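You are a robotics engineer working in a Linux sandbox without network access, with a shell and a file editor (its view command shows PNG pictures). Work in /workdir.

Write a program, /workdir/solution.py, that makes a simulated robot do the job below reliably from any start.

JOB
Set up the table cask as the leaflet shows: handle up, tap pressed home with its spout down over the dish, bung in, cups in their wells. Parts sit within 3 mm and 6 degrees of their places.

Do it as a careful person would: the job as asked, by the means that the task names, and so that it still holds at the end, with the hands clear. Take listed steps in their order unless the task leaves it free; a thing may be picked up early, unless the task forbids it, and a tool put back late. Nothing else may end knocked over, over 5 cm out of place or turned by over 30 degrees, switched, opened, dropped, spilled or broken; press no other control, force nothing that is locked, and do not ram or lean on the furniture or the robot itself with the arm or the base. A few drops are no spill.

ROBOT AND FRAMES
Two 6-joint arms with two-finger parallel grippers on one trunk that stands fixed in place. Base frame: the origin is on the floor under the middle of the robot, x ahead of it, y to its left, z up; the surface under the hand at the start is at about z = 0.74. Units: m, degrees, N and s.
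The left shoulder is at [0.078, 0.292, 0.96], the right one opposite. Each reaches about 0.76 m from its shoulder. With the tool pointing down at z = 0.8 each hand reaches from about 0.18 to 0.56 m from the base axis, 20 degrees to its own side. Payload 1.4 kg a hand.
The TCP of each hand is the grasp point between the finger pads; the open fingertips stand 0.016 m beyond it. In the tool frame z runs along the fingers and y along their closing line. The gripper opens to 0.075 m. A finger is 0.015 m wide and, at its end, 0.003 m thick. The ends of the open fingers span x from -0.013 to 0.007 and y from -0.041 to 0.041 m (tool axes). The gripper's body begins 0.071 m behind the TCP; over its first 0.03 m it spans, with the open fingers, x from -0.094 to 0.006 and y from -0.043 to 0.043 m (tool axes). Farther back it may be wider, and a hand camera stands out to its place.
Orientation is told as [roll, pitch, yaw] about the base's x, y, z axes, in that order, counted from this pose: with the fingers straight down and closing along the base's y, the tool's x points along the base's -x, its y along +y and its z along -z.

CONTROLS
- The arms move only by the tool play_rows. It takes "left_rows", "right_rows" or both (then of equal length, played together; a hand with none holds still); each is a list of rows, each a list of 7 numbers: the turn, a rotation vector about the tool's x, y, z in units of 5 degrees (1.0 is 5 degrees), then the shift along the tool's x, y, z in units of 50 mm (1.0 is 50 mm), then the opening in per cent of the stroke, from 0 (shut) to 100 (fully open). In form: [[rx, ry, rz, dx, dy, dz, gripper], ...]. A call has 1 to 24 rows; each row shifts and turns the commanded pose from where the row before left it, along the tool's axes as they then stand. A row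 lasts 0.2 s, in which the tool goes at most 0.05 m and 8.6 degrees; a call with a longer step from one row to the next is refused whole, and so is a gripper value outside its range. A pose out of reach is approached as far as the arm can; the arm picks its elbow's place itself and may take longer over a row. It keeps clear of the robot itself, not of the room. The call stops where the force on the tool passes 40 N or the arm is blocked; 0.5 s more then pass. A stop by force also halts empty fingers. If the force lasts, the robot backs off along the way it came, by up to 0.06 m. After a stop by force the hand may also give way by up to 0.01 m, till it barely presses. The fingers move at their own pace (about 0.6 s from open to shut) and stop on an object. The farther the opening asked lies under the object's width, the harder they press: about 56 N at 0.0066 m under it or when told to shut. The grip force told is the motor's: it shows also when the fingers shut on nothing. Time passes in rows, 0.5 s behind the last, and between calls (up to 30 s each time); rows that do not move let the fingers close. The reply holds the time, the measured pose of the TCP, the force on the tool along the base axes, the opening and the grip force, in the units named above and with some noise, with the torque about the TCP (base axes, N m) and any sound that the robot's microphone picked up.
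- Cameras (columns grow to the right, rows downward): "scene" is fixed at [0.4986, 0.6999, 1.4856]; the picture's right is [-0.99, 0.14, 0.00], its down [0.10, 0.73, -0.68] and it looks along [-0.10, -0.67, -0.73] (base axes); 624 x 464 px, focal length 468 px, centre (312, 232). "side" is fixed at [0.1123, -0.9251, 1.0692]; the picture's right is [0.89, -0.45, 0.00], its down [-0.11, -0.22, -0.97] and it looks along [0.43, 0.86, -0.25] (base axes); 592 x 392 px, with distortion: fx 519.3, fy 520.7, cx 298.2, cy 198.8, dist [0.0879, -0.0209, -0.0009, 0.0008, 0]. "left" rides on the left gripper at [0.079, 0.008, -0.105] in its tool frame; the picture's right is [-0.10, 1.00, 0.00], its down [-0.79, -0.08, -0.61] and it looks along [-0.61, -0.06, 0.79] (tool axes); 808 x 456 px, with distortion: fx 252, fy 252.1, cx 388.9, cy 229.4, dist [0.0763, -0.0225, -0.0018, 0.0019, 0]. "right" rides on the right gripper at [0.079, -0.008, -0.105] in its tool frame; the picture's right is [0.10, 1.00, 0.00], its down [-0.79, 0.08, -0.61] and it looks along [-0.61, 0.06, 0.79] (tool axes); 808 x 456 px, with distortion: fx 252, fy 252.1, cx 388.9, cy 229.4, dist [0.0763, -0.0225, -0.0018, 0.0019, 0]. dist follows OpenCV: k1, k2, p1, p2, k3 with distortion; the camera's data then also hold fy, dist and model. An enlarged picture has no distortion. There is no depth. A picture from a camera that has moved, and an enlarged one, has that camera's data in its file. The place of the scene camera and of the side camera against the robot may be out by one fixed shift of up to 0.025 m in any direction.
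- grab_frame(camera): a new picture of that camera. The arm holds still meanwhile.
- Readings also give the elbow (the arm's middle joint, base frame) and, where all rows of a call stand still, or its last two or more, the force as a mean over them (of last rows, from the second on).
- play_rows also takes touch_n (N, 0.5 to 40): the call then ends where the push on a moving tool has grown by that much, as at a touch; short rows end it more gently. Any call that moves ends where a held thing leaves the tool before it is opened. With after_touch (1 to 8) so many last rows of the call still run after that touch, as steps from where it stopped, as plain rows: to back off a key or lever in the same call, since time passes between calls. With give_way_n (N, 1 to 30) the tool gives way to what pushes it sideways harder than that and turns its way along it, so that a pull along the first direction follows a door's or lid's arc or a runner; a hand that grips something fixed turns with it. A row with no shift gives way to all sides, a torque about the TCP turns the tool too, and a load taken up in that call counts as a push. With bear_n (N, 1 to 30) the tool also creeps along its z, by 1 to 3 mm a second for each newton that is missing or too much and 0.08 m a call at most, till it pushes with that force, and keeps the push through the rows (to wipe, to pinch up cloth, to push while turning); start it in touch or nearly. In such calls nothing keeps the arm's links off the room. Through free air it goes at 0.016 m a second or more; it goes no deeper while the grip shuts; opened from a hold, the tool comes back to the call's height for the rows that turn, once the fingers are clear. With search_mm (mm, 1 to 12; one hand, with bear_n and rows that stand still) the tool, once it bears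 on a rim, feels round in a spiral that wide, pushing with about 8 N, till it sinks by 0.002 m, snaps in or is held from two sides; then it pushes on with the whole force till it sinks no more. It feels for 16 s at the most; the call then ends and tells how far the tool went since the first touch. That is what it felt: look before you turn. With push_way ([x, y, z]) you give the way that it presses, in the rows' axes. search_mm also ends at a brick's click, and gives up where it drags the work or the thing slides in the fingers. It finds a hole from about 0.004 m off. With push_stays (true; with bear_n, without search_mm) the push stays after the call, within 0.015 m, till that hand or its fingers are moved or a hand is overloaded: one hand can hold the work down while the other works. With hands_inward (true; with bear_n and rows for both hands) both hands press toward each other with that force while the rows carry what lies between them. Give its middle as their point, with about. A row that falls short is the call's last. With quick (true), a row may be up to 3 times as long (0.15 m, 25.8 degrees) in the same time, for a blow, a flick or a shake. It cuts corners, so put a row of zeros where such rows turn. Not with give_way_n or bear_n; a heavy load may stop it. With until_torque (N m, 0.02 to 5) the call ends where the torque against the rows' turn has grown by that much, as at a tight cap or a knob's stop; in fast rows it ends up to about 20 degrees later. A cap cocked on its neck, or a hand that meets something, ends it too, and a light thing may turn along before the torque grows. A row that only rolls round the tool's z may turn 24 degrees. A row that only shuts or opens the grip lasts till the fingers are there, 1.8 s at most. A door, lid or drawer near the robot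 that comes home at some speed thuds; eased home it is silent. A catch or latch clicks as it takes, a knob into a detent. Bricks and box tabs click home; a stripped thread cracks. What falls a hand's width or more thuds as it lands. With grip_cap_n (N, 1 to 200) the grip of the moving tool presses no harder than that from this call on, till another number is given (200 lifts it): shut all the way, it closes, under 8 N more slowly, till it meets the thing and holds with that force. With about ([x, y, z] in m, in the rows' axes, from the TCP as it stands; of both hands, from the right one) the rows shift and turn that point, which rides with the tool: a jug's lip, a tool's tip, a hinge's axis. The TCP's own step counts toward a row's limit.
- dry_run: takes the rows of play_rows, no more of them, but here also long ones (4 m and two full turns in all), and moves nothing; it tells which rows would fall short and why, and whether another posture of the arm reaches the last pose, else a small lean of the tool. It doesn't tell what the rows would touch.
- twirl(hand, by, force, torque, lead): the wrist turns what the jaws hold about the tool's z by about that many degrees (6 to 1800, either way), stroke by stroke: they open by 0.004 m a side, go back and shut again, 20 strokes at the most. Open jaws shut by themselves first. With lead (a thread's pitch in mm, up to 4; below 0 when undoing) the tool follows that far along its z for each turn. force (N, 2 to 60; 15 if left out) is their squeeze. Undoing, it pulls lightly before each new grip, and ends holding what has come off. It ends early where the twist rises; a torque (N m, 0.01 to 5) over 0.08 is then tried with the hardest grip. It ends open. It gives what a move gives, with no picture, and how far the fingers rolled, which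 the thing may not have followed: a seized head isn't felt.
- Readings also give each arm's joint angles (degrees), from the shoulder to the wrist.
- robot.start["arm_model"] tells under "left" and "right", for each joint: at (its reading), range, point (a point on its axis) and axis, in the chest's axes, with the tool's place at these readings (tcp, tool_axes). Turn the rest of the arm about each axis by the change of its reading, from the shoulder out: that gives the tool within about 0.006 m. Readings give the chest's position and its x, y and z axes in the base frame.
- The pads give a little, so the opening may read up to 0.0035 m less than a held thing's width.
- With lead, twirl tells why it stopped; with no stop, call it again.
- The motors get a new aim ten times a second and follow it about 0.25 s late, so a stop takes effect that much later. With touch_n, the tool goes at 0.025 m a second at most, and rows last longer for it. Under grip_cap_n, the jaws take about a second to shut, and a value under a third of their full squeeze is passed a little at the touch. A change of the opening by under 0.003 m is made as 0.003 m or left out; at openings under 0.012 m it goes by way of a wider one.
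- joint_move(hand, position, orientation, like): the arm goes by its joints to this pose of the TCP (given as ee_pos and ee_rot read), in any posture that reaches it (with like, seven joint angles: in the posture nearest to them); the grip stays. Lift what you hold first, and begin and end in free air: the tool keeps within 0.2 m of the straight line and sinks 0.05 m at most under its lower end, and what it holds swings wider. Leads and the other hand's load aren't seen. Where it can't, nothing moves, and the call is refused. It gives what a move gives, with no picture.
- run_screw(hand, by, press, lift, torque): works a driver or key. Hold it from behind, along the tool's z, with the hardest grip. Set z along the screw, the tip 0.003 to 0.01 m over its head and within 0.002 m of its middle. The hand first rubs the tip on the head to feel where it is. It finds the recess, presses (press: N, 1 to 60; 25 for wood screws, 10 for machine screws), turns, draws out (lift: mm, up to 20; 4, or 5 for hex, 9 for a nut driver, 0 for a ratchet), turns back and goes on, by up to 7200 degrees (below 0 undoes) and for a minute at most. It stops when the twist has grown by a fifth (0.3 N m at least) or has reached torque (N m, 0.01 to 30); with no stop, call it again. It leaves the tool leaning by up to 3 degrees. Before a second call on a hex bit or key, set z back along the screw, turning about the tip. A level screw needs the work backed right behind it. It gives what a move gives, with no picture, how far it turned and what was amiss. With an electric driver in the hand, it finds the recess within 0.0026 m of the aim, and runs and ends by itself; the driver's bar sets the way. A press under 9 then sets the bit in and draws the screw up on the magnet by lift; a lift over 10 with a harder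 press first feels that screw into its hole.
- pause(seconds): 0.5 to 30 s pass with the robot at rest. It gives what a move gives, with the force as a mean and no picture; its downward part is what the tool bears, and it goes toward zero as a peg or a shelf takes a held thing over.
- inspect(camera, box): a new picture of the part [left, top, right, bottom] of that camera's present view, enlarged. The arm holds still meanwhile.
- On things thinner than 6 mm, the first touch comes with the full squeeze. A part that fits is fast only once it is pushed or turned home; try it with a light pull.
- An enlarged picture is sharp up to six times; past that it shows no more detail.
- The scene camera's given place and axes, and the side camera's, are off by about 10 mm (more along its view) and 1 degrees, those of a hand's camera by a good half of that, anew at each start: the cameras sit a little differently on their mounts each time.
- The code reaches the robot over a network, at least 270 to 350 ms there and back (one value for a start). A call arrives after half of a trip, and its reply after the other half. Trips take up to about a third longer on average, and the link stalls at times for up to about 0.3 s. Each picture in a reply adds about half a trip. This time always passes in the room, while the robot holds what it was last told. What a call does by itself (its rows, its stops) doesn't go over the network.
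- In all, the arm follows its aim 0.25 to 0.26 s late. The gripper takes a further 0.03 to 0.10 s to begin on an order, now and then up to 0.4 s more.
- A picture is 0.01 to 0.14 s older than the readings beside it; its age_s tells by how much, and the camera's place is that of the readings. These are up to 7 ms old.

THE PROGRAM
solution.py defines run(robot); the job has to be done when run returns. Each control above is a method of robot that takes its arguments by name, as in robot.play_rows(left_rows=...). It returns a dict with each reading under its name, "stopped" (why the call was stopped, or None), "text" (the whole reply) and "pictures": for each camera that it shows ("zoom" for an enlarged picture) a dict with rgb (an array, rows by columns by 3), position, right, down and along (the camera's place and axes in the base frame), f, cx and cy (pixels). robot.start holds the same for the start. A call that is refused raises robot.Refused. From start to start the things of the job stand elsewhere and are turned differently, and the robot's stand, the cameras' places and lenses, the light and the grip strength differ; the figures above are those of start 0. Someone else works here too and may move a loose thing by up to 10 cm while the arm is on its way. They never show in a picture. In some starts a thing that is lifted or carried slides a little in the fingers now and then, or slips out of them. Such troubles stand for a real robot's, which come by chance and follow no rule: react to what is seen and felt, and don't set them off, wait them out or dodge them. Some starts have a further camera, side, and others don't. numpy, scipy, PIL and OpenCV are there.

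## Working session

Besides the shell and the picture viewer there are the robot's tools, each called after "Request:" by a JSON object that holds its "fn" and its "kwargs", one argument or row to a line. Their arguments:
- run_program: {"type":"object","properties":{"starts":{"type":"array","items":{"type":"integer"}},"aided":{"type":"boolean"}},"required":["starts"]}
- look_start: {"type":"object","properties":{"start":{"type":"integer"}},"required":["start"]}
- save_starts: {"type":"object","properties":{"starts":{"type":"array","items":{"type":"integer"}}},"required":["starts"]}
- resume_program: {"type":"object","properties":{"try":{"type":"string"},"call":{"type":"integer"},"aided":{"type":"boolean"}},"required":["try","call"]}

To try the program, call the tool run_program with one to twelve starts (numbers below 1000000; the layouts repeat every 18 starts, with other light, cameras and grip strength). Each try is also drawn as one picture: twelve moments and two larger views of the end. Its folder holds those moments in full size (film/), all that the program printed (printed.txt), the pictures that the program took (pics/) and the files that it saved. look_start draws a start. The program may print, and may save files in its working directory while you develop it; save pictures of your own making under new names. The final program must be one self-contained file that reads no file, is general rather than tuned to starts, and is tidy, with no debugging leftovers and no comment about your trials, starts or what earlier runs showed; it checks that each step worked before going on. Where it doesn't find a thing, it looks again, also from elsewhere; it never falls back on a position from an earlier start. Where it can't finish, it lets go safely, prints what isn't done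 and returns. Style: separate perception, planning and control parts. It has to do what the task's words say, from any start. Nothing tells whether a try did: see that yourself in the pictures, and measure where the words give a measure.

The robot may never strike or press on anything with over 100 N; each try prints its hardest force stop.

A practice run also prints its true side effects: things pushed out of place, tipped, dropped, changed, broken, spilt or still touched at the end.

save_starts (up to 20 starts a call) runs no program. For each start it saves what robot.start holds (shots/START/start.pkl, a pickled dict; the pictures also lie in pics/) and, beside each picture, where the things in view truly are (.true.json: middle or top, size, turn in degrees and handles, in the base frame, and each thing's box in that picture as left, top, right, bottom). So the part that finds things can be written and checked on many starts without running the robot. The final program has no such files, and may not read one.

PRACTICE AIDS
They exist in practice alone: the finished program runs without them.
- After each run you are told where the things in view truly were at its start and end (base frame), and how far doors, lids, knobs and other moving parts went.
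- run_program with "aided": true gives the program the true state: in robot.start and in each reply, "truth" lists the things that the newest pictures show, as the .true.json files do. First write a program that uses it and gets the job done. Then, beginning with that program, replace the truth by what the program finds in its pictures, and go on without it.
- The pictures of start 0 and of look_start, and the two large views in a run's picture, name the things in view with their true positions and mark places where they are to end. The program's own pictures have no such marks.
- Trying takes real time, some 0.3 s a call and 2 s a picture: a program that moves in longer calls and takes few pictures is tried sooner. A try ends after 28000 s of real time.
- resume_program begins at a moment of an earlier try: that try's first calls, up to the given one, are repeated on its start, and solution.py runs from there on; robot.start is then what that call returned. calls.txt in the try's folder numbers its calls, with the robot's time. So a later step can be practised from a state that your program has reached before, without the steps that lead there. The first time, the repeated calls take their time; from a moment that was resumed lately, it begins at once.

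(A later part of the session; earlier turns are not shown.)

```bash
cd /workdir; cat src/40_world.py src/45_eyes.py
```

```text
# ======================================================================================
# Perception: one Kalman filter for where the cameras, the hands and the things truly are
# ======================================================================================

class Guess:
    """An uncertain pose. slope tells its small motion for each number of the filter."""

    __array_ufunc__ = None

    def __init__(self, T, slope):
        self.T, self.slope = T, slope

    def __matmul__(self, other):
        if isinstance(other, Guess):
            return Guess(self.T @ other.T, adjoint(inverse(other.T)) @ self.slope + other.slope)
        return Guess(self.T @ other, adjoint(inverse(other)) @ self.slope)

    def inverse(self):
        return Guess(inverse(self.T), -adjoint(self.T) @ self.slope)


class Block:
    """Six numbers of the filter, which correct a pose or six joint angles."""

    def __init__(self, value, first):
        self.value = value
        self.span = slice(first, first + 6)
        self.slope = np.eye(6, Filter.SIZE, first)

    def guess(self):
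        return Guess(self.value, self.slope)

    def correct(self, step):
        self.value = self.value @ twist_pose(step) if self.value.ndim == 2 else self.value + step


class Filter:
    SIZE = 6 * 28
    FIT_FLOOR = spread(0.12, 0.06)

    def __init__(self):
        self.cov = np.zeros((self.SIZE, self.SIZE))
        self.blocks = []

    def add(self, value, cov):
        self.blocks.append(Block(value, 6 * len(self.blocks)))
        self.reset(self.blocks[-1], value, cov)
        return self.blocks[-1]

    def reset(self, block, value, cov):
        block.value = value
        self.cov[block.span] = self.cov[:, block.span] = 0
        self.cov[block.span, block.span] = cov

    def assign(self, block, guess):
        rows = guess.slope @ self.cov
        block.value = guess.T
        self.cov[block.span], self.cov[:, block.span] = rows, rows.T
        self.cov[block.span, block.span] = rows @ guess.slope.T

    def loosen(self, block, cov):
        self.cov[block.span, block.span] += cov

    def fade(self, block, kept, deviation):
        """Keeps a share of each of a block's numbers and lets the rest be drawn anew."""
        block.value = block.value * kept
        self.cov[block.span] *= kept[:, None]
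        self.cov[:, block.span] *= kept
        self.loosen(block, np.diag((1 - kept ** 2) * deviation ** 2))

    def save(self):
        return self.cov.copy(), [block.value for block in self.blocks]

    def restore(self, state):
        self.cov = state[0].copy()
        for block, value in zip(self.blocks, state[1]):
            block.value = value

    def cov_of(self, guess):
        return guess.slope @ self.cov @ guess.slope.T

    def learn(self, guess, T, weight, pull=np.zeros(6)):
        """Takes in that the guessed pose was found at T, with weight and pull as in Fit."""
        damp = np.linalg.inv(np.eye(6) + weight @ self.FIT_FLOOR)
        pull = damp @ (weight @ pose_twist(inverse(guess.T) @ T) + pull)
        weight = damp @ weight
        shared = self.cov @ guess.slope.T
        gain = shared @ np.linalg.inv(np.eye(6) + weight @ guess.slope @ shared)
        step = gain @ pull
        self.cov -= gain @ weight @ shared.T
        self.cov = (self.cov + self.cov.T) / 2
        for block in self.blocks:
            block.correct(step[block.span])


LEANS = pose(turn(np.concatenate([[np.zeros(3)]] + [BEVELS * a * DEG for a in (0.5, 1, 2, 3, 4.5, 6)])))


class Limb:
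    """What is known about one arm: its readings, and how its true pose differs from them.

    aim are the joint angles that the motors were last told. Under a motor's torque its link stands
    off the reading, by some backlash (play) and in proportion to the torque (give).
    """

    PLAY_TORQUE = np.array([0.17, 0.17, 0.17, 0.06, 0.04, 0.04])
    WANDER = np.array([0.08, 0.06, 0.06, 0.14, 0.14, 0.1]) * DEG

    def __init__(self, name, filter_, start):
        def angles(values, deviations):
            return filter_.add(np.array(values) * DEG, np.diag(np.array(deviations) * DEG) ** 2)

        self.name, self.filter = name, filter_
        self.sign = 1 if name == 'right' else -1
        points = start['arm_model'][name]['point']
        self.root = shift(np.round(np.add(start['chest position'], [*points[0][:2], points[1][2]]), 3))
        self.base = filter_.add(self.root @ at(3, 0, 0) @ spin(Y, -0.9 * DEG),
                                spread((9, 6, 3), (0.25, 0.25, 0.3)))
        self.zero = angles([0, 0.35, 0.25, 0, 0, 0], [0.5, 0.4, 0.4, 2.2, 2, 2.4])
        self.play = angles([0.25, 0, 0, 0.1, 0.13, 0.06], [0.1, 0.03, 0.03, 0.05, 0.06, 0.05])
        self.give = angles([0.02, 0.045, 0.01, 0.25, 0.24, 0.2], [0.02, 0.02, 0.02, 0.12, 0.12, 0.12])
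        self.wander = angles(np.zeros(6), self.WANDER / DEG)
        self.held = None
        self.aim = self.reading = self.read(start)
        self.torques = own_weight(link_frames(self.reading))
        self.opening = start[name + '_grip_width']

    def read_tool(self, reply):
        R = Rotation.from_euler('xyz', reply[self.name + '_ee_rot'], degrees=True).as_matrix()
        return pose(R * [-1, 1, -1], reply[self.name + '_ee_pos'])

    def read(self, reply):
        """Joint angles as read, made finer with the reading of the tool's place."""
        a = reply[self.name + '_joint angles']
        q = np.array([self.sign * a[0], a[1], a[3], a[4], self.sign * (a[5] - 90), self.sign * a[6]]) * DEG
        frames = self.root @ link_frames(q)
        J = jacobian(frames, frames[6, :3, 3])[:3]
        miss = np.subtract(reply[self.name + '_ee_pos'], frames[6, :3, 3])
        return q + J.T @ np.linalg.solve(J @ J.T + 0.05 ** 2 * np.eye(3), miss)

    def note(self, reply):
        reading = self.read(reply)
        torques = own_weight(link_frames(reading)) - STIFFNESS * (self.aim - reading)
        change = (norm(reading - self.reading) / (40 * DEG)
                  + (self.sag(torques) - self.sag(self.torques)) ** 2 / (0.5 * DEG) ** 2)
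        self.filter.fade(self.wander, np.exp(-change), self.WANDER)
        self.reading, self.torques = reading, torques
        self.opening = reply[self.name + '_grip_width']

    def sag(self, torques):
        return self.give.value * torques + self.play.value * np.tanh(torques / self.PLAY_TORQUE)

    def error(self, torques):
        """True joint angles less their readings, while the motors bear these torques."""
        return self.zero.value + self.wander.value + self.sag(torques)

    @property
    def q(self):
        return self.reading + self.error(self.torques)

    def frames(self, q=None):
        return self.base.value @ link_frames(self.q if q is None else q)

    @property
    def T(self):
        return self.frames()[6]

    def guess(self):
        frames = link_frames(self.q)
        J = adjoint(pose(frames[6, :3, :3].T)) @ jacobian(frames, frames[6, :3, 3])
        slope = (self.zero.slope + self.wander.slope + self.torques[:, None] * self.give.slope
                 + np.tanh(self.torques / self.PLAY_TORQUE)[:, None] * self.play.slope)
        return self.base.guess() @ Guess(frames[6], J @ slope)

    def solve(self, tool):
        """True joint angles for true tool poses."""
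        return joint_angles(inverse(self.base.value) @ tool)

    def margin(self, q):
        """How far the joints are from their limits; below zero where q can't be reached.

        The last degrees of the elbow count less, since they add so little reach. The wrist has to
        keep off the first joint's axis.
        """
        q = q - self.zero.value
        bend = q[..., 2] - JOINT_LOW[2]
        reserve = 0.28 * bend * (abs(bend) + 10 * DEG)
        pitches = np.cumsum(q[..., 1:4], -1)
        out = np.sin(pitches) @ JOINT_STEPS[2:5, 2] + np.cos(pitches) @ JOINT_STEPS[2:5, 0]
        limits = np.minimum(q - JOINT_LOW, JOINT_HIGH - q).min(-1)
        return np.nan_to_num(np.min([limits, reserve, 5 * (out - 50 * MM)], 0), nan=-1)

    def reach(self, tools, point=np.zeros(3)):
        """Joint angles for tool poses, which lean a little about a point where they have to."""
        q = self.solve(tools[..., None, :, :] @ shift(point) @ LEANS @ shift(-point))
        first = np.argmax(self.margin(q) > 0, -1)
        return np.take_along_axis(q, first[..., None, None], -2)[..., 0, :]


class Thing:
    """A thing whose place is given from its base: the room (None), a hand, or a thing that bears it."""

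    def __init__(self, kind, filter_):
        self.kind, self.filter = kind, filter_
        self.place = filter_.add(np.eye(4), np.zeros((6, 6)))
        self.known = False
        self.base = None

    def guess(self):
        return self.place.guess() if self.base is None else self.base.guess() @ self.place.guess()

    @property
    def T(self):
        return self.place.value if self.base is None else self.base.T @ self.place.value

    @property
    def middle(self):
        return apply(self.T, self.kind.middle)

    @property
    def limb(self):
        return self.base if isinstance(self.base, Limb) else None

    def goes_with(self, other):
        return other in (self, self.base) or isinstance(self.base, Thing) and self.base.goes_with(other)

    def own_cov(self, T, shifts, turns):
        """Covariance of a motion about the middle along the axes that T is given in."""
        A = adjoint(inverse(T) @ shift(apply(T, self.kind.middle)))
        cov = A @ spread(shifts, turns) @ A.T
        if self.kind.round:
            cov[5] = cov[:, 5] = 0
        return cov

    def put(self, T, shifts, turns):
        """Starts afresh from the pose T; the deviations are in millimetres and degrees."""
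        self.set_on(None)
        self.known = True
        self.filter.reset(self.place, T, self.own_cov(T, shifts, turns))

    def mount(self, base, place, shifts, turns):
        """Starts afresh from a place on the thing base."""
        self.set_on(base)
        self.known = base.known
        self.filter.reset(self.place, place, self.own_cov(place, shifts, turns))

    def loosen(self, shift_, turn_):
        """Allows for a move of about so many millimetres and degrees.

        On the table it is a level one, and a large one in a hand keeps between the jaws.
        """
        shifts, turns = ((1, 1, 0.05), (0.05, 0.05, 1)) if self.base is None else (1, 1)
        if self.limb and shift_ > 4:
            shifts, turns = (1, 0.2, 1), (0.4, 1.5, 0.4)
        self.filter.loosen(self.place, self.own_cov(self.place.value, np.multiply(shift_, shifts),
                                                    np.multiply(turn_, turns)))

    def set_on(self, base):
        guess = self.guess()
        self.filter.assign(self.place, guess if base is None else base.guess().inverse() @ guess)
        if self.limb:
            self.limb.held = None
        self.base = base
        if self.limb:
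            self.limb.held = self


class Camera:
    def __init__(self, name, data, filter_, limb=None, limb_told=np.eye(4)):
        self.name, self.limb = name, limb
        self.size = np.array(data['rgb'].shape[1::-1])
        self.f, self.centre = data['f'], np.array([data['cx'], data['cy']])
        self.bend = data.get('dist', (0, 0))[:2]
        told = inverse(limb_told) @ Picture(data).told
        self.mount = filter_.add(told, spread(5, 0.5) if limb else spread((16, 16, 20), 0.8))

    def guess(self):
        return self.mount.guess() if self.limb is None else self.limb.guess() @ self.mount.guess()

    @property
    def T(self):
        return self.mount.value if self.limb is None else self.limb.T @ self.mount.value

    def pixels(self, points):
        """Where points in the camera's frame are in its whole picture."""
        xy = points[..., :2] / np.maximum(points[..., 2:], 0.01)
        r2 = np.minimum(np.sum(xy ** 2, -1, keepdims=True), 3)
        return xy * (1 + self.bend[0] * r2 + self.bend[1] * r2 ** 2) * self.f + self.centre

    def holds(self, points):
        pixels = self.pixels(points)
        return np.all((pixels > 0) & (pixels < self.size), -1) & (points[..., 2] > 0.03)

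    def box_around(self, points):
        """The least sharp box of the picture's own shape around points in the camera's frame."""
        pixels = np.clip(self.pixels(points), 0, self.size)
        low, high = pixels.min(0), pixels.max(0)
        size = np.floor(self.size * np.clip(((high - low) / self.size).max(), 1 / 6, 1))
        corner = np.floor(np.clip((low + high - size) / 2, 0, self.size - size))
        return [int(v) for v in (*corner, *(corner + size))]


class World:
    KIT = [PLINTH, LEAFLET, CASK, RACK, BLOCK, SADDLE, SADDLE, CUP, CUP, CUP, CUP, DISH, TAP, BUNG]

    def __init__(self, start):
        self.filter = Filter()
        self.limbs = [Limb(name, self.filter, start) for name in ('left', 'right')]
        self.hand_cameras = {limb: Camera(limb.name, start['pictures'][limb.name], self.filter, limb,
                                          limb.read_tool(start)) for limb in self.limbs}
        self.fixed_cameras = [Camera(name, start['pictures'][name], self.filter)
                              for name in ('scene', 'side') if name in start['pictures']]
        self.cameras = self.fixed_cameras + list(self.hand_cameras.values())
        self.things = [Thing(kind, self.filter) for kind in self.KIT]
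        for saddle, place in zip(self.all(SADDLE), RACK_SEATS):
            saddle.mount(self.one(RACK), place, 0.3, 1)

    def all(self, kind):
        return [thing for thing in self.things if thing.kind is kind]

    def one(self, kind):
        return self.all(kind)[0]

    def known(self):
        return [thing for thing in self.things if thing.known]

    def riders(self, thing):
        """All that a thing or a hand bears."""
        return [other for other in self.things if other is not thing and other.goes_with(thing)]

    @contextlib.contextmanager
    def imagined(self):
        """Within this, things can be put elsewhere in thought."""
        state, bases = self.filter.save(), [(thing.base, thing.known) for thing in self.things]
        held = [limb.held for limb in self.limbs]
        try:
            yield
        finally:
            self.filter.restore(state)
            for thing, (base, known) in zip(self.things, bases):
                thing.base, thing.known = base, known
            for limb, thing in zip(self.limbs, held):
                limb.held = thing

    def other(self, limb):
        return self.limbs[self.limbs[0] is limb]

    def screens(self, camera, view=None):
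        """A function that gives all that stands before the camera, some things left out.

        With view, a hand camera's pose, its own arm is left out too.
        """
        C = inverse(camera.T if view is None else view)
        triangles = {thing: apply(C @ thing.T, thing.kind.mesh.triangles) for thing in self.known()}
        triangles[TRUNK] = apply(C, TRUNK.mesh.triangles)
        balls = []
        for limb in self.limbs:
            own = limb is camera.limb
            frames = C @ limb.frames()
            hand = finger_mesh(limb.opening + 2 * MM * (limb.held is not None)) + CARRIAGE
            triangles[limb] = apply(inverse(camera.mount.value) if own else frames[6], hand.triangles)
            if not own or view is None:
                balls.append(np.c_[ball_centres(frames), BALL_RADII][BALL_LINKS < (3 if own else 7)])

        def screen(*without):
            return Screen(np.concatenate([t for key, t in triangles.items() if key not in without]),
                          np.concatenate(balls))
        return screen


# ======================================================================================
# Perception: measuring things that are about where they are thought to be
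# ======================================================================================

GOOD_MATCH, SURE_MATCH = 0.6, 0.82
UPSETS = [(0.03, 0.03), (2, 2), (8, 12)]
GREAT_UPSETS = [(8, 12), (14, 12), (8, 25), (15, 30), (15, 30)]
LANDMARKS = (PLINTH, CASK, SADDLE)
ANCHORS = (PLINTH, LEAFLET, CASK, RACK, BLOCK)
CUBE = np.array(list(itertools.product((-1, 1), repeat=3)))


class Eyes:
    def __init__(self, robot, world):
        self.robot, self.world, self.filter = robot, world, world.filter
        self.rng = np.random.default_rng(0)

    def zoom(self, camera, points=None):
        """A picture of these points of the room, or of all that the camera sees."""
        box_ = [0, 0, *map(int, camera.size)]
        if points is not None:
            box_ = camera.box_around(apply(inverse(camera.T), points))
        return Picture(self.robot.inspect(camera=camera.name, box=box_)['pictures']['zoom'])

    def find_mount(self, limb):
        """Learns how the hand's camera sits from the edges of its own empty fingers."""
        camera = self.world.hand_cameras[limb]
        fingers = finger_mesh(limb.opening, FINGER[3:])
        reach = apply(limb.T, fingers.ends.reshape(-1, 3))
        picture = self.zoom(camera, np.concatenate([reach + corner * 12 * MM for corner in CUBE]))
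        guess = camera.mount.guess().inverse()
        fit = fit_mesh(fingers, picture, guess.T, self.filter.cov_of(guess), None, self.rng)
        if fit and fit.match > GOOD_MATCH:
            self.filter.learn(guess, fit.T, fit.weight / 4, fit.pull / 4)
            return True
        return False

    def anchors(self):
        return [thing for thing in self.world.known() if thing.kind in ANCHORS and not thing.limb]

    def oriented(self, camera):
        """Whether it is well known where the things are as seen from this camera."""
        anchors = self.anchors()
        if not anchors:
            return True
        guess = camera.guess().inverse() @ anchors[0].guess()
        R = guess.T[:3, :3]
        return np.trace((R @ self.filter.cov_of(guess)[:3, :3] @ R.T)[:2, :2]) < (7 * MM) ** 2

    def orient(self, camera, picture):
        """Finds a camera's place from all the large things at once. Tells whether it could."""
        anchors = self.anchors()
        if anchors and not self.oriented(camera):
            first = anchors[0]
            meshes = [thing.kind.mesh.moved(inverse(first.T) @ thing.T) for thing in anchors]
            guess = camera.guess().inverse() @ first.guess()
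            fits = [fit_mesh(sum(meshes[1:], meshes[0]), picture, guess.T, self.filter.cov_of(guess) * widen,
                             self.world.screens(camera)(*anchors), self.rng) for widen in (1, 1, 2.5)]
            fit = max(filter(None, fits), key=lambda fit: fit.merit, default=None)
            if fit is None or fit.match < GOOD_MATCH or fit.outline.length < 500:
                return False
            self.filter.learn(guess, fit.T, np.linalg.inv(spread(3, 0.6)))
        for thing in anchors:
            if thing.kind in LANDMARKS:
                self.track(thing, [(camera, picture)], UPSETS[:1])
        return self.oriented(camera)

    def outline(self, thing, camera, picture, screen):
        """The thing's outline in a picture, or None where too little of it is in sight."""
        T = inverse(camera.T) @ thing.T
        points = apply(T, thing.kind.points)
        if not np.any(picture.holds(picture.project(points)) & (points[:, 2] > 0)):
            return None
        outline = Outline(thing.kind.mesh, T, picture, screen)
        enough = outline.length > 90 and outline.share > (0.3 if thing.kind.radius < 0.04 else 0.08)
        return outline if enough else None

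    def measure(self, thing, shots):
        """Learns from a thing in some pictures. Gives how well it then matches them, or None."""
        for camera, picture in shots:
            screen = self.world.screens(camera)(thing)
            if self.outline(thing, camera, picture, screen):
                guess = camera.guess().inverse() @ thing.guess()
                fit = fit_mesh(thing.kind.mesh, picture, guess.T, self.filter.cov_of(guess), screen, self.rng)
                if fit and fit.match > GOOD_MATCH:
                    self.filter.learn(guess, fit.T, fit.weight, fit.pull)
        found = np.array(list(self.matches(thing, shots).values()))
        return float(np.average(found[:, 0], weights=np.minimum(found[:, 1], 600))) if len(found) else None

    def matches(self, thing, shots):
        """For each camera that shows a thing, the share of its outline that is on edges, and its length."""
        found = {}
        for camera, picture in shots:
            outline = self.outline(thing, camera, picture, self.world.screens(camera)(thing))
            if outline:
                found[camera] = edge_match(picture, outline), outline.length
        return found

    def track(self, thing, shots, upsets):
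        """Measures a thing that may have been upset by one of these (millimetres, degrees)."""
        before = kept = self.filter.save()
        best = 0
        for upset in upsets:
            self.filter.restore(before)
            thing.loosen(*upset)
            match = self.measure(thing, shots)
            if match is None:
                break
            if match > max(best + 0.04, GOOD_MATCH):
                best, kept = match, self.filter.save()
            if best > SURE_MATCH:
                break
        self.filter.restore(kept)
        return best if best or match is not None else None

    def in_sight(self, camera, thing, view=None):
        """The share of a thing that a camera sees, or would see from the pose view."""
        points = apply(inverse(camera.T if view is None else view) @ thing.T, thing.kind.points)
        return np.mean(camera.holds(points) & ~self.world.screens(camera, view)(thing).hides(points))

    def shots(self, thing, spot=None, cameras=None, rim=14 * MM):
        """A close picture of a thing, and of the point spot, from each camera that sees the thing."""
        shots = []
        for camera in self.world.cameras if cameras is None else cameras:
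            if self.oriented(camera) and self.in_sight(camera, thing) > 0.15:
                guess = camera.guess().inverse() @ thing.guess()
                room = rim + 2.5 * np.sqrt(np.trace(self.filter.cov_of(guess)[:3, :3]))
                points = apply(thing.T, thing.kind.points)
                if spot is not None:
                    points = np.r_[points, spot + CUBE * 12 * MM]
                shots.append((camera, self.zoom(camera, np.concatenate([points + c * room for c in unit(CUBE)]))))
        return shots

    def look(self, thing, **options):
        """Measures a thing and the large ones about it. Gives those that don't match their places."""
        shots = self.shots(thing, **options)
        others = [other for other in self.world.known() if other.kind in LANDMARKS and not other.goes_with(thing)]
        strayed = [other for other in others if self.track(other, shots, UPSETS[:2]) == 0]
        return [thing] * (self.track(thing, shots, UPSETS) == 0) + strayed

    def doubt(self, thing, base=None, point=(0, 0, 0)):
        """Covariance of a point of a thing, in the room's axes, as against the thing base."""
        guess = thing.guess() @ shift(point)
        R = guess.T[:3, :3]
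        if base is not None:
            guess = base.guess().inverse() @ guess
        return R @ self.filter.cov_of(guess)[:3, :3] @ R.T
```

```bash
cd /workdir; cat src/50_finder.py; sed -n 1,200p src/60_space.py
```

```text
# ======================================================================================
# Perception: finding things anywhere on the table
# ======================================================================================

WORK_AREA = np.array([(0.17, -0.62), (0.76, 0.62)])
LEAFLET_AREA = np.array([(0.6, -0.5), (1.0, 0.5)])
FOUND_MATCH = 0.7
SMALL = 45 * MM


def directions(count):
    z = np.linspace(-1, 1, count + 2)[1:-1]
    a = np.arange(count) * np.pi * (3 - 5 ** 0.5)
    return np.c_[np.sqrt(1 - z * z) * np.cos(a), np.sqrt(1 - z * z) * np.sin(a), z]


class Sketch:
    """A mesh's outline as seen from all round: for each direction, points and their tangents."""

    VIEWS = directions(200)
    COUNT = 64

    def __init__(self, mesh):
        self.mesh = mesh
        corners = mesh.triangles.reshape(-1, 3)
        self.middle = (corners.min(0) + corners.max(0)) / 2
        self.radius = norm(corners - self.middle).max()
        distance = 0.5 + self.radius
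        paper = Picture(dict(rgb=np.zeros((400, 400, 3)), f=150 * distance / self.radius, cx=200, cy=200,
                             right=X, down=Y, along=Z, position=np.zeros(3)))
        points, tangents = [], []
        for view in self.VIEWS:
            outline = Outline(mesh, inverse(frame(-view, (0.3, 0.9, 0.1), self.middle + distance * view)), paper)
            pick = np.linspace(0, len(outline) - 1, self.COUNT).astype(int)
            points.append(outline.local[pick])
            tangents.append(unit(np.diff(mesh.ends[outline.line[pick]], axis=1)[:, 0]))
        self.points, self.tangents = np.float32(points), np.float32(tangents)


class View:
    """A picture made ready for the search; hidden marks what the arms and tall known things cover."""

    def __init__(self, world, camera, picture, sought):
        self.camera, self.picture, self.C = camera, picture, inverse(camera.T)
        self.hidden = np.zeros(picture.size[::-1], np.uint8)
        shapes = [(thing.T, solid.corners) for thing in world.known() for solid in thing.kind.solids
                  if not thing.goes_with(sought) and thing.kind not in (PLINTH, RACK)]
        for limb in world.limbs:
            shapes += [(limb.T, solid.corners) for solid in finger_solids(round(limb.opening / MM))]
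            if limb is not camera.limb:
                shapes += [(shift(centre), BEVELS * radius)
                           for centre, radius in zip(ball_centres(limb.frames()), BALL_RADII)]
        for T, corners in shapes:
            points = apply(self.C @ T, corners)
            if points[:, 2].min() > 0.01:
                hull = cv2.convexHull(np.clip(picture.project(points), -9000, 9000).astype(np.int32))
                cv2.fillConvexPoly(self.hidden, hull, 1)
        self.hidden = cv2.dilate(self.hidden, np.ones((5, 5), np.uint8)) > 0

    def places(self, points):
        """Rows and columns of points in the camera's frame, and which of them are in sight."""
        pixels = self.picture.project(points)
        inside = self.picture.holds(pixels) & (points[..., 2] > 0.02)
        u, v = np.moveaxis((pixels * inside[..., None] + 0.5).astype(int), -1, 0)
        return v, u, inside & ~self.hidden[v, u]

    def near_edges(self, points, reach):
        """Which points of the room have an edge within reach."""
        points = apply(self.C, points)
        v, u, seen = self.places(points)
        return seen & (self.picture.edge_gaps()[:, v, u, 1].min(0) < reach * self.picture.f / points[:, 2] + 2)

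    def scores(self, sketch, poses, slack):
        """How well the sketch lies on edges, give or take slack, in each of these poses."""
        T = (self.C @ poses).astype(np.float32)
        view = np.argmax((inverse(T)[:, :3, 3] - sketch.middle) @ sketch.VIEWS.T, 1)
        points = apply(T, sketch.points[view])
        tangents = sketch.tangents[view] @ np.swapaxes(T[:, :3, :3], 1, 2)
        along = tangents[..., :2] - points[..., :2] * tangents[..., 2:] / points[..., 2:]
        way = np.round(np.arctan2(-along[..., 0], along[..., 1]) * EDGE_WAYS / np.pi).astype(int) % EDGE_WAYS
        v, u, seen = self.places(points)
        slack = np.maximum(slack * self.picture.f / points[..., 2:], 2)
        near, clutter = (np.clip(1 - self.picture.edge_gaps()[ways, v, u] / slack, 0, 1) @ [0.35, 0.65]
                         for ways in (way, (way + EDGE_WAYS // 2) % EDGE_WAYS))
        return np.where(seen, near - 0.4 * clutter, 0.15).mean(1)


def distinct(poses, points, apart, count):
    """The first poses that put some points apart from where the poses before them do."""
    moved = apply(poses, points)
    open_ = np.ones(len(poses), bool)
    chosen = []
    while open_.any() and len(chosen) < count:
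        chosen.append(np.argmax(open_))
        open_ &= norm(moved - moved[chosen[-1]]).max(1) > apart
    return chosen


class Finder:
    """hints are the spots where one camera alone has seen something."""

    def __init__(self, world, eyes):
        self.world, self.eyes = world, eyes
        self.rng = np.random.default_rng(0)
        self.sketches = {}
        self.hints = []

    def sketch(self, thing):
        """The Sketch of a thing with all that it bears."""
        riders = self.world.riders(thing)
        places = [inverse(thing.T) @ rider.T for rider in riders]
        key = (thing.kind, *(tuple(np.round(T[:3, 3], 2)) for T in places))
        if key not in self.sketches:
            self.sketches[key] = Sketch(sum((rider.kind.mesh.moved(T) for rider, T in zip(riders, places)),
                                            thing.kind.mesh))
        return self.sketches[key]

    def rests(self, thing, sketch, view, area, count):
        """Random poses of a thing at rest in an area, on the table or on something flat."""
        spots = np.c_[self.rng.uniform(*area, (4 * count, 2)), np.full(4 * count, TABLE_Z)]
        free = np.ones(len(spots), bool)
        for other in self.world.known():
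            if not other.goes_with(thing) and not other.limb:
                local = apply(inverse(other.T), spots + 8 * MM * Z)
                covered = np.min([solid.box_distance(local) for solid in other.kind.solids], 0) < 0
                if other.kind in FLAT_TOPS and thing.kind.mass:
                    spots[covered, 2] += FLAT_TOPS[other.kind]
                else:
                    free &= ~covered
        if sketch.radius < 0.1:
            free &= view.near_edges(spots + sketch.radius / 2 * Z, sketch.radius / 2)
        spots = spots[free][:count]
        rests = np.array([shift(-apply(rest, sketch.middle) * [1, 1, 0]) @ rest for rest in thing.kind.rests])
        odds = np.where(np.arange(len(rests)) == 0, 1, 1 if thing.kind is TAP else 0.6)
        turns = self.rng.uniform(-1, 1, len(spots)) * (40 * DEG if thing.kind is LEAFLET else np.pi)
        return (pose(p=spots) @ spin(Z, turns)
                @ rests[self.rng.choice(len(rests), len(spots), p=odds / odds.sum())])

    def search(self, thing, view, area, count, keep, by_place):
        """The poses in an area that best fit a view, with their scores; distinct in place or in pose."""
        sketch = self.sketch(thing)
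        poses = self.rests(thing, sketch, view, area, count)
        if not len(poses):
            return []
        marks = sketch.middle + sketch.radius * np.array([Z, -Z] if thing.kind.round else [Z, -Z, X, Y])
        slack = np.clip(sketch.radius / 4, 5 * MM, 25 * MM)
        for seeds in (200, 100, 50, 30, 0):
            scores = np.concatenate([view.scores(sketch, part, slack)
                                     for part in np.array_split(poses, 1 + len(poses) // 4000)])
            order = np.argsort(-scores)[:3000]
            poses, scores = poses[order], scores[order]
            if seeds:
                best = poses[distinct(poses, marks, 1.5 * slack, seeds)]
                poses = np.repeat(best, 30, 0)
                jolt = self.rng.normal(size=(len(poses), 3)) * 0.6 * slack * (np.arange(len(poses)) % 30 > 0)[:, None]
                middle = pose(p=apply(poses, sketch.middle[None])[:, 0])
                poses = (pose(p=jolt * [1, 1, 0]) @ middle @ spin(Z, 1.5 * jolt[:, 2] / sketch.radius)
                         @ inverse(middle) @ poses)
                slack *= 0.62
        chosen = distinct(poses, marks.mean(0, keepdims=True) if by_place else marks,
                          sketch.radius * (0.7 if by_place else 0.3), keep)
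        return list(zip(poses[chosen], scores[chosen]))

    def overlaps(self, thing):
        points = apply(thing.T, thing.kind.points)
        return any(solid.distance(apply(inverse(other.T), points)).min() < -7 * MM
                   for other in self.world.known() if other is not thing for solid in other.kind.solids)

    def fit(self, thing, T, camera, picture):
        """Puts a thing where a Fit from the pose T finds it. Gives the Fit, or None if it is poor."""
        thing.put(T, (3, 3, 0.3), (0.2, 0.2, 6))
        mesh = self.sketch(thing).mesh
        for rider in self.world.riders(thing):
            rider.known = False
        guess = camera.guess().inverse() @ thing.guess()
        fit = Fit(mesh, picture, guess.T, self.world.filter.cov_of(guess),
                  self.world.screens(camera)(thing), np.zeros(6))
        if fit.match < FOUND_MATCH or fit.outline.share < 0.4 or self.overlaps(thing):
            return None
        thing.put(T, (60, 60, 0.7), (0.5, 0.5, 30))
        self.world.filter.learn(camera.guess().inverse() @ thing.guess(), fit.T, fit.weight, fit.pull)
        for rider in self.world.riders(thing):
            rider.known = True
        return fit

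    def evidence(self, thing, match, length):
        """The length of outline that is found less that which is not; standing upright is likelier."""
        return (2 * match - 1) * length * (1 if thing.kind is TAP or thing.T[2, 2] > 0.9 else 0.85)

    def options(self, things, camera, picture, area):
        """The few (thing, pose) that best explain a close picture."""
        options = []
        for thing in things:
            for T, _ in self.search(thing, View(self.world, camera, picture, thing), area, 6000, 7, False):
                with self.world.imagined():
                    fit = self.fit(thing, T, camera, picture)
                    if fit:
                        options.append((self.evidence(thing, 0.15 + fit.merit, fit.outline.length), thing, T))
        return [option[1:] for option in sorted(options, key=lambda option: -option[0])[:5]]

    def identify(self, things, camera, middle):
        """Looks closely at a spot and tells which of the things is there, if any.

        A small thing has to show in two cameras, or plainly in that of a near hand.
        """
        radius = max(self.sketch(thing).radius for thing in things)
        picture = self.eyes.zoom(camera, middle + unit(CUBE) * (1.3 * radius + 25 * MM))
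        area = middle[:2] + np.array([[-1], [1]]) * (20 * MM + 0.3 * radius)
        shots, best = None, (0, None, None)
        for thing, T in self.options(things, camera, picture, area):
            with self.world.imagined():
                self.fit(thing, T, camera, picture)
                shots = shots or [(camera, picture)] + [
                    (other, self.eyes.zoom(other, thing.middle + unit(CUBE) * (1.3 * radius + 15 * MM)))
                    for other in self.world.cameras if other is not camera and self.eyes.oriented(other)
                    and self.eyes.in_sight(other, thing) > 0.25]
                self.eyes.track(thing, shots, UPSETS[:1])
                found = self.eyes.matches(thing, shots)
                votes = sum(1 if match > FOUND_MATCH else -0.5 * (match < 0.5) for match, _ in found.values())
                plain = thing.kind.radius > 2 * SMALL or (
                    camera.limb and norm(camera.T[:3, 3] - middle) < 0.5 and found.get(camera, [0])[0] > 0.85)
                if self.overlaps(thing):
                    continue
                if votes >= 1.5 or plain and votes >= 1:
                    evidence = sum(self.evidence(thing, *values) for values in found.values())
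                    best = max(best, (evidence, thing, T), key=lambda option: option[0])
                elif votes > 0.5 and all(norm(thing.middle[:2] - spot) > 50 * MM for spot in self.hints):
                    self.hints.append(thing.middle[:2])
        _, thing, T = best
        if thing:
            self.fit(thing, T, camera, picture)
            self.eyes.track(thing, shots, UPSETS[:1])
            self.hints = [spot for spot in self.hints if norm(thing.middle[:2] - spot) > 25 * MM]
        return thing

    def sweep(self, camera, picture, things):
        """Searches one camera's view for those of the things that are missing."""
        empty = {}
        for thing in things:
            if thing.known or thing.base or not self.eyes.oriented(camera):
                continue
            small = thing.kind.radius < SMALL
            area = LEAFLET_AREA if thing.kind is LEAFLET else WORK_AREA
            for T, _ in self.search(thing, View(self.world, camera, picture, thing), area, 30000,
                                    5 if small else 3, True):
                middle = apply(T, self.sketch(thing).middle)
                tried = empty.setdefault(small or thing.kind, [])
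                if any(norm(middle - spot) < 15 * MM for spot in tried):
                    continue
                tried.append(middle)
                rivals = {other.kind: other for other in self.world.things[::-1]
                          if small and other.kind.radius < SMALL and not other.known and not other.base}
                if self.identify(list({**rivals, thing.kind: thing}.values()), camera, middle) is thing:
                    break

    def scan(self, cameras):
        """Searches the views of these cameras for all that is missing.

        The largest things come first, since they tell where the other cameras are.
        """
        pictures = {camera: self.eyes.zoom(camera) for camera in cameras}
        for things in (self.world.things[:3], self.world.things):
            for camera, picture in pictures.items():
                if not all(thing.known for thing in things) and self.eyes.orient(camera, picture):
                    self.sweep(camera, picture, things)
            for camera, picture in pictures.items():
                self.eyes.oriented(camera) or self.eyes.orient(camera, picture)


# ======================================================================================
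# Planning: free space and routes through it
# ======================================================================================

FAR = 35 * MM
ARM_ROOM = 4 * MM
TRAVEL_ROOM = 30 * MM
TABLE_GRAZE = 2 * MM


def solid_gap(solids, poses, points, radii=0):
    """Least distance, up to FAR, of some solids from points or balls given in each of the poses."""
    gaps = np.full(len(poses), FAR)
    radii = np.broadcast_to(radii, len(points))
    middle = points.mean(0)
    centres = poses[:, :3, :3] @ middle + poses[:, :3, 3]
    reach = (norm(points - middle) + radii).max() + FAR
    for solid in solids:
        near = np.flatnonzero(solid.box_distance(centres) < reach)
        if len(near):
            moved = apply(poses[near].astype(np.float32), points.astype(np.float32))
            distance = solid.box_distance(moved) - radii
            close = distance < np.minimum(gaps[near], FAR)[:, None]
            distance[close] = solid.distance(moved[close]) - np.broadcast_to(radii, close.shape)[close]
            gaps[near] = np.minimum(gaps[near], distance.min(1))
    return gaps


def hand_gap(gap, tools, openings):
    """Least distance of the fingers and the hand's body from what the function gap measures."""
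    jaw = np.multiply.outer(openings, Y / 2)
    body = ARM_BALLS[6]
    return np.min([gap(tools, body[:, :3], body[:, 3] + ARM_ROOM)]
                  + [gap(tools @ shift(side * jaw), points) for side, points in FINGER_POINTS.items()], 0)


def body_gap(solids, T):
    """The function that measures distances from some solids at the pose T."""
    return lambda poses, *balls: solid_gap(solids, inverse(T) @ poses, *balls)


@functools.cache
def finger_solids(*openings):
    """Solids that cover the fingers at all of these openings, given in millimetres."""
    return [Solid([np.split(finger_mesh(opening * MM, part).triangles, 2)[side] for opening in openings])
            for part in (FINGER[1:4], FINGER[3:]) for side in (0, 1)]


class Space:
    """What one arm may run into: the table, the things, the trunk, itself and the other arm.

    other_q and jaws, if given, stand for the other arm's joint angles and for its openings.
    """

    def __init__(self, world, limb, without=(), other_q=None, jaws=None):
        self.limb = limb
        other = world.other(limb)
        frames = other.frames(other_q)
        jaws = np.round(np.array(jaws or [other.opening]) / MM)
        self.gaps = [body_gap(finger_solids(*jaws), frames[6]), body_gap(TRUNK.solids, np.eye(4))]
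        self.gaps += [body_gap(thing.kind.solids, thing.T) for thing in world.known()
                      if not any(map(thing.goes_with, (limb, *without)))]
        self.other = ball_centres(frames)

    def gap(self, poses, points, radii=0):
        heights = poses[:, 2, :3] @ points.T + poses[:, 2, 3:] - radii
        gaps = [heights.min(1) - TABLE_Z + TABLE_GRAZE] + [gap(poses, points, radii) for gap in self.gaps]
        gaps = np.min(gaps, 0)
        reach = (norm(points) + radii).max() + BALL_RADII + FAR
        near = norm(poses[:, None, :3, 3] - self.other) < reach
        for j in np.flatnonzero(near.any(0)):
            k = near[:, j]
            centres = np.einsum('nij,ni->nj', poses[k, :3, :3], self.other[j] - poses[k, :3, 3])
            apart = cdist(centres, points) - radii - BALL_RADII[j] - ARM_ROOM
            gaps[k] = np.minimum(gaps[k], apart.min(1))
        return gaps

    def clearance(self, q, openings, load=None):
        """Least distance of the arm from anything, for a stack of joint angles.

        load are the points, in the tool's frame, of what the hand carries.
        """
        frames = self.limb.frames(q)
        gaps = [hand_gap(self.gap, frames[:, 6], openings)]
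        for link in (2, 3, 4):
            balls = ARM_BALLS[link]
            gaps.append(self.gap(frames[:, link], balls[:, :3], balls[:, 3] + ARM_ROOM))
        centres = ball_centres(frames)
        hand, upper = BALL_LINKS == 6, BALL_LINKS < 3
        apart = norm(centres[:, hand, None] - centres[:, None, upper])
        gaps.append(4 * (apart - BALL_RADII[hand, None] - BALL_RADII[upper]).min((1, 2)))
        if load is not None:
            gaps.append(self.gap(frames[:, 6], load))
        return np.min(gaps, 0)


JOINT_REACH = np.array([0.5, 0.5, 0.4, 0.25, 0.2, 0.14])


def joint_distance(a, b):
    """About how far the hand's farthest point goes between two sets of joint angles."""
    return norm((a - b) * JOINT_REACH)


def route(space, start, goal, opening, load, rng):
    """Joint angles that lead from start to goal well clear of everything, or None."""
    ends = np.array([start, goal])
    end_gaps = space.clearance(ends, opening, load)

    def free(q):
        near_ends = (end_gaps - 2 * MM + 0.12 * joint_distance(q[:, None], ends)).min(1)
        return space.clearance(q, opening, load) > np.minimum(near_ends, room)

    def open_between(a, b):
        return free(np.linspace(a, b, 3 + int(joint_distance(a, b) / (14 * MM)))[1:-1]).all()

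    for count, noise, room in ((60, 0.5, TRAVEL_ROOM), (150, 1, 20 * MM), (400, 1.5, 12 * MM)):
        share = np.clip(rng.uniform(-0.5, 1.5, (count, 1)), 0, 1)
        tools = space.limb.frames(start + share * (goal - start))[:, 6]
        inward = unit(space.limb.root[:3, 3] - tools[:, :3, 3]) * [1, 1, 0]
        size = rng.uniform(0.1, 1, (count, 1))
        tools[:, :3, 3] += size * (0.2 * Z + inward * rng.uniform(0, 0.15, (count, 1)))
        q = space.limb.solve(tools) + size * noise * rng.normal(size=(count, 6)) * 15 * DEG
        q = q[space.limb.margin(q) > 0]
        nodes = np.r_[ends, q[free(q)]]
        lengths = joint_distance(nodes[:, None], nodes) + 0.03
        lengths *= 1 + noise * lengths
        checked = set()
        while len(checked) < 2 * count:
            before = dijkstra(lengths, indices=1, return_predecessors=True)[1]
            if before[0] < 0:
                break
            chain = [0]
            while chain[-1] != 1:
                chain.append(before[chain[-1]])
            for a, b in zip(chain, chain[1:]):
                if (a, b) not in checked:
                    checked.add((a, b))
                    if not open_between(nodes[a], nodes[b]):
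                        lengths[a, b] = lengths[b, a] = np.inf
                        break
            else:
                return nodes[chain]
    return None
```

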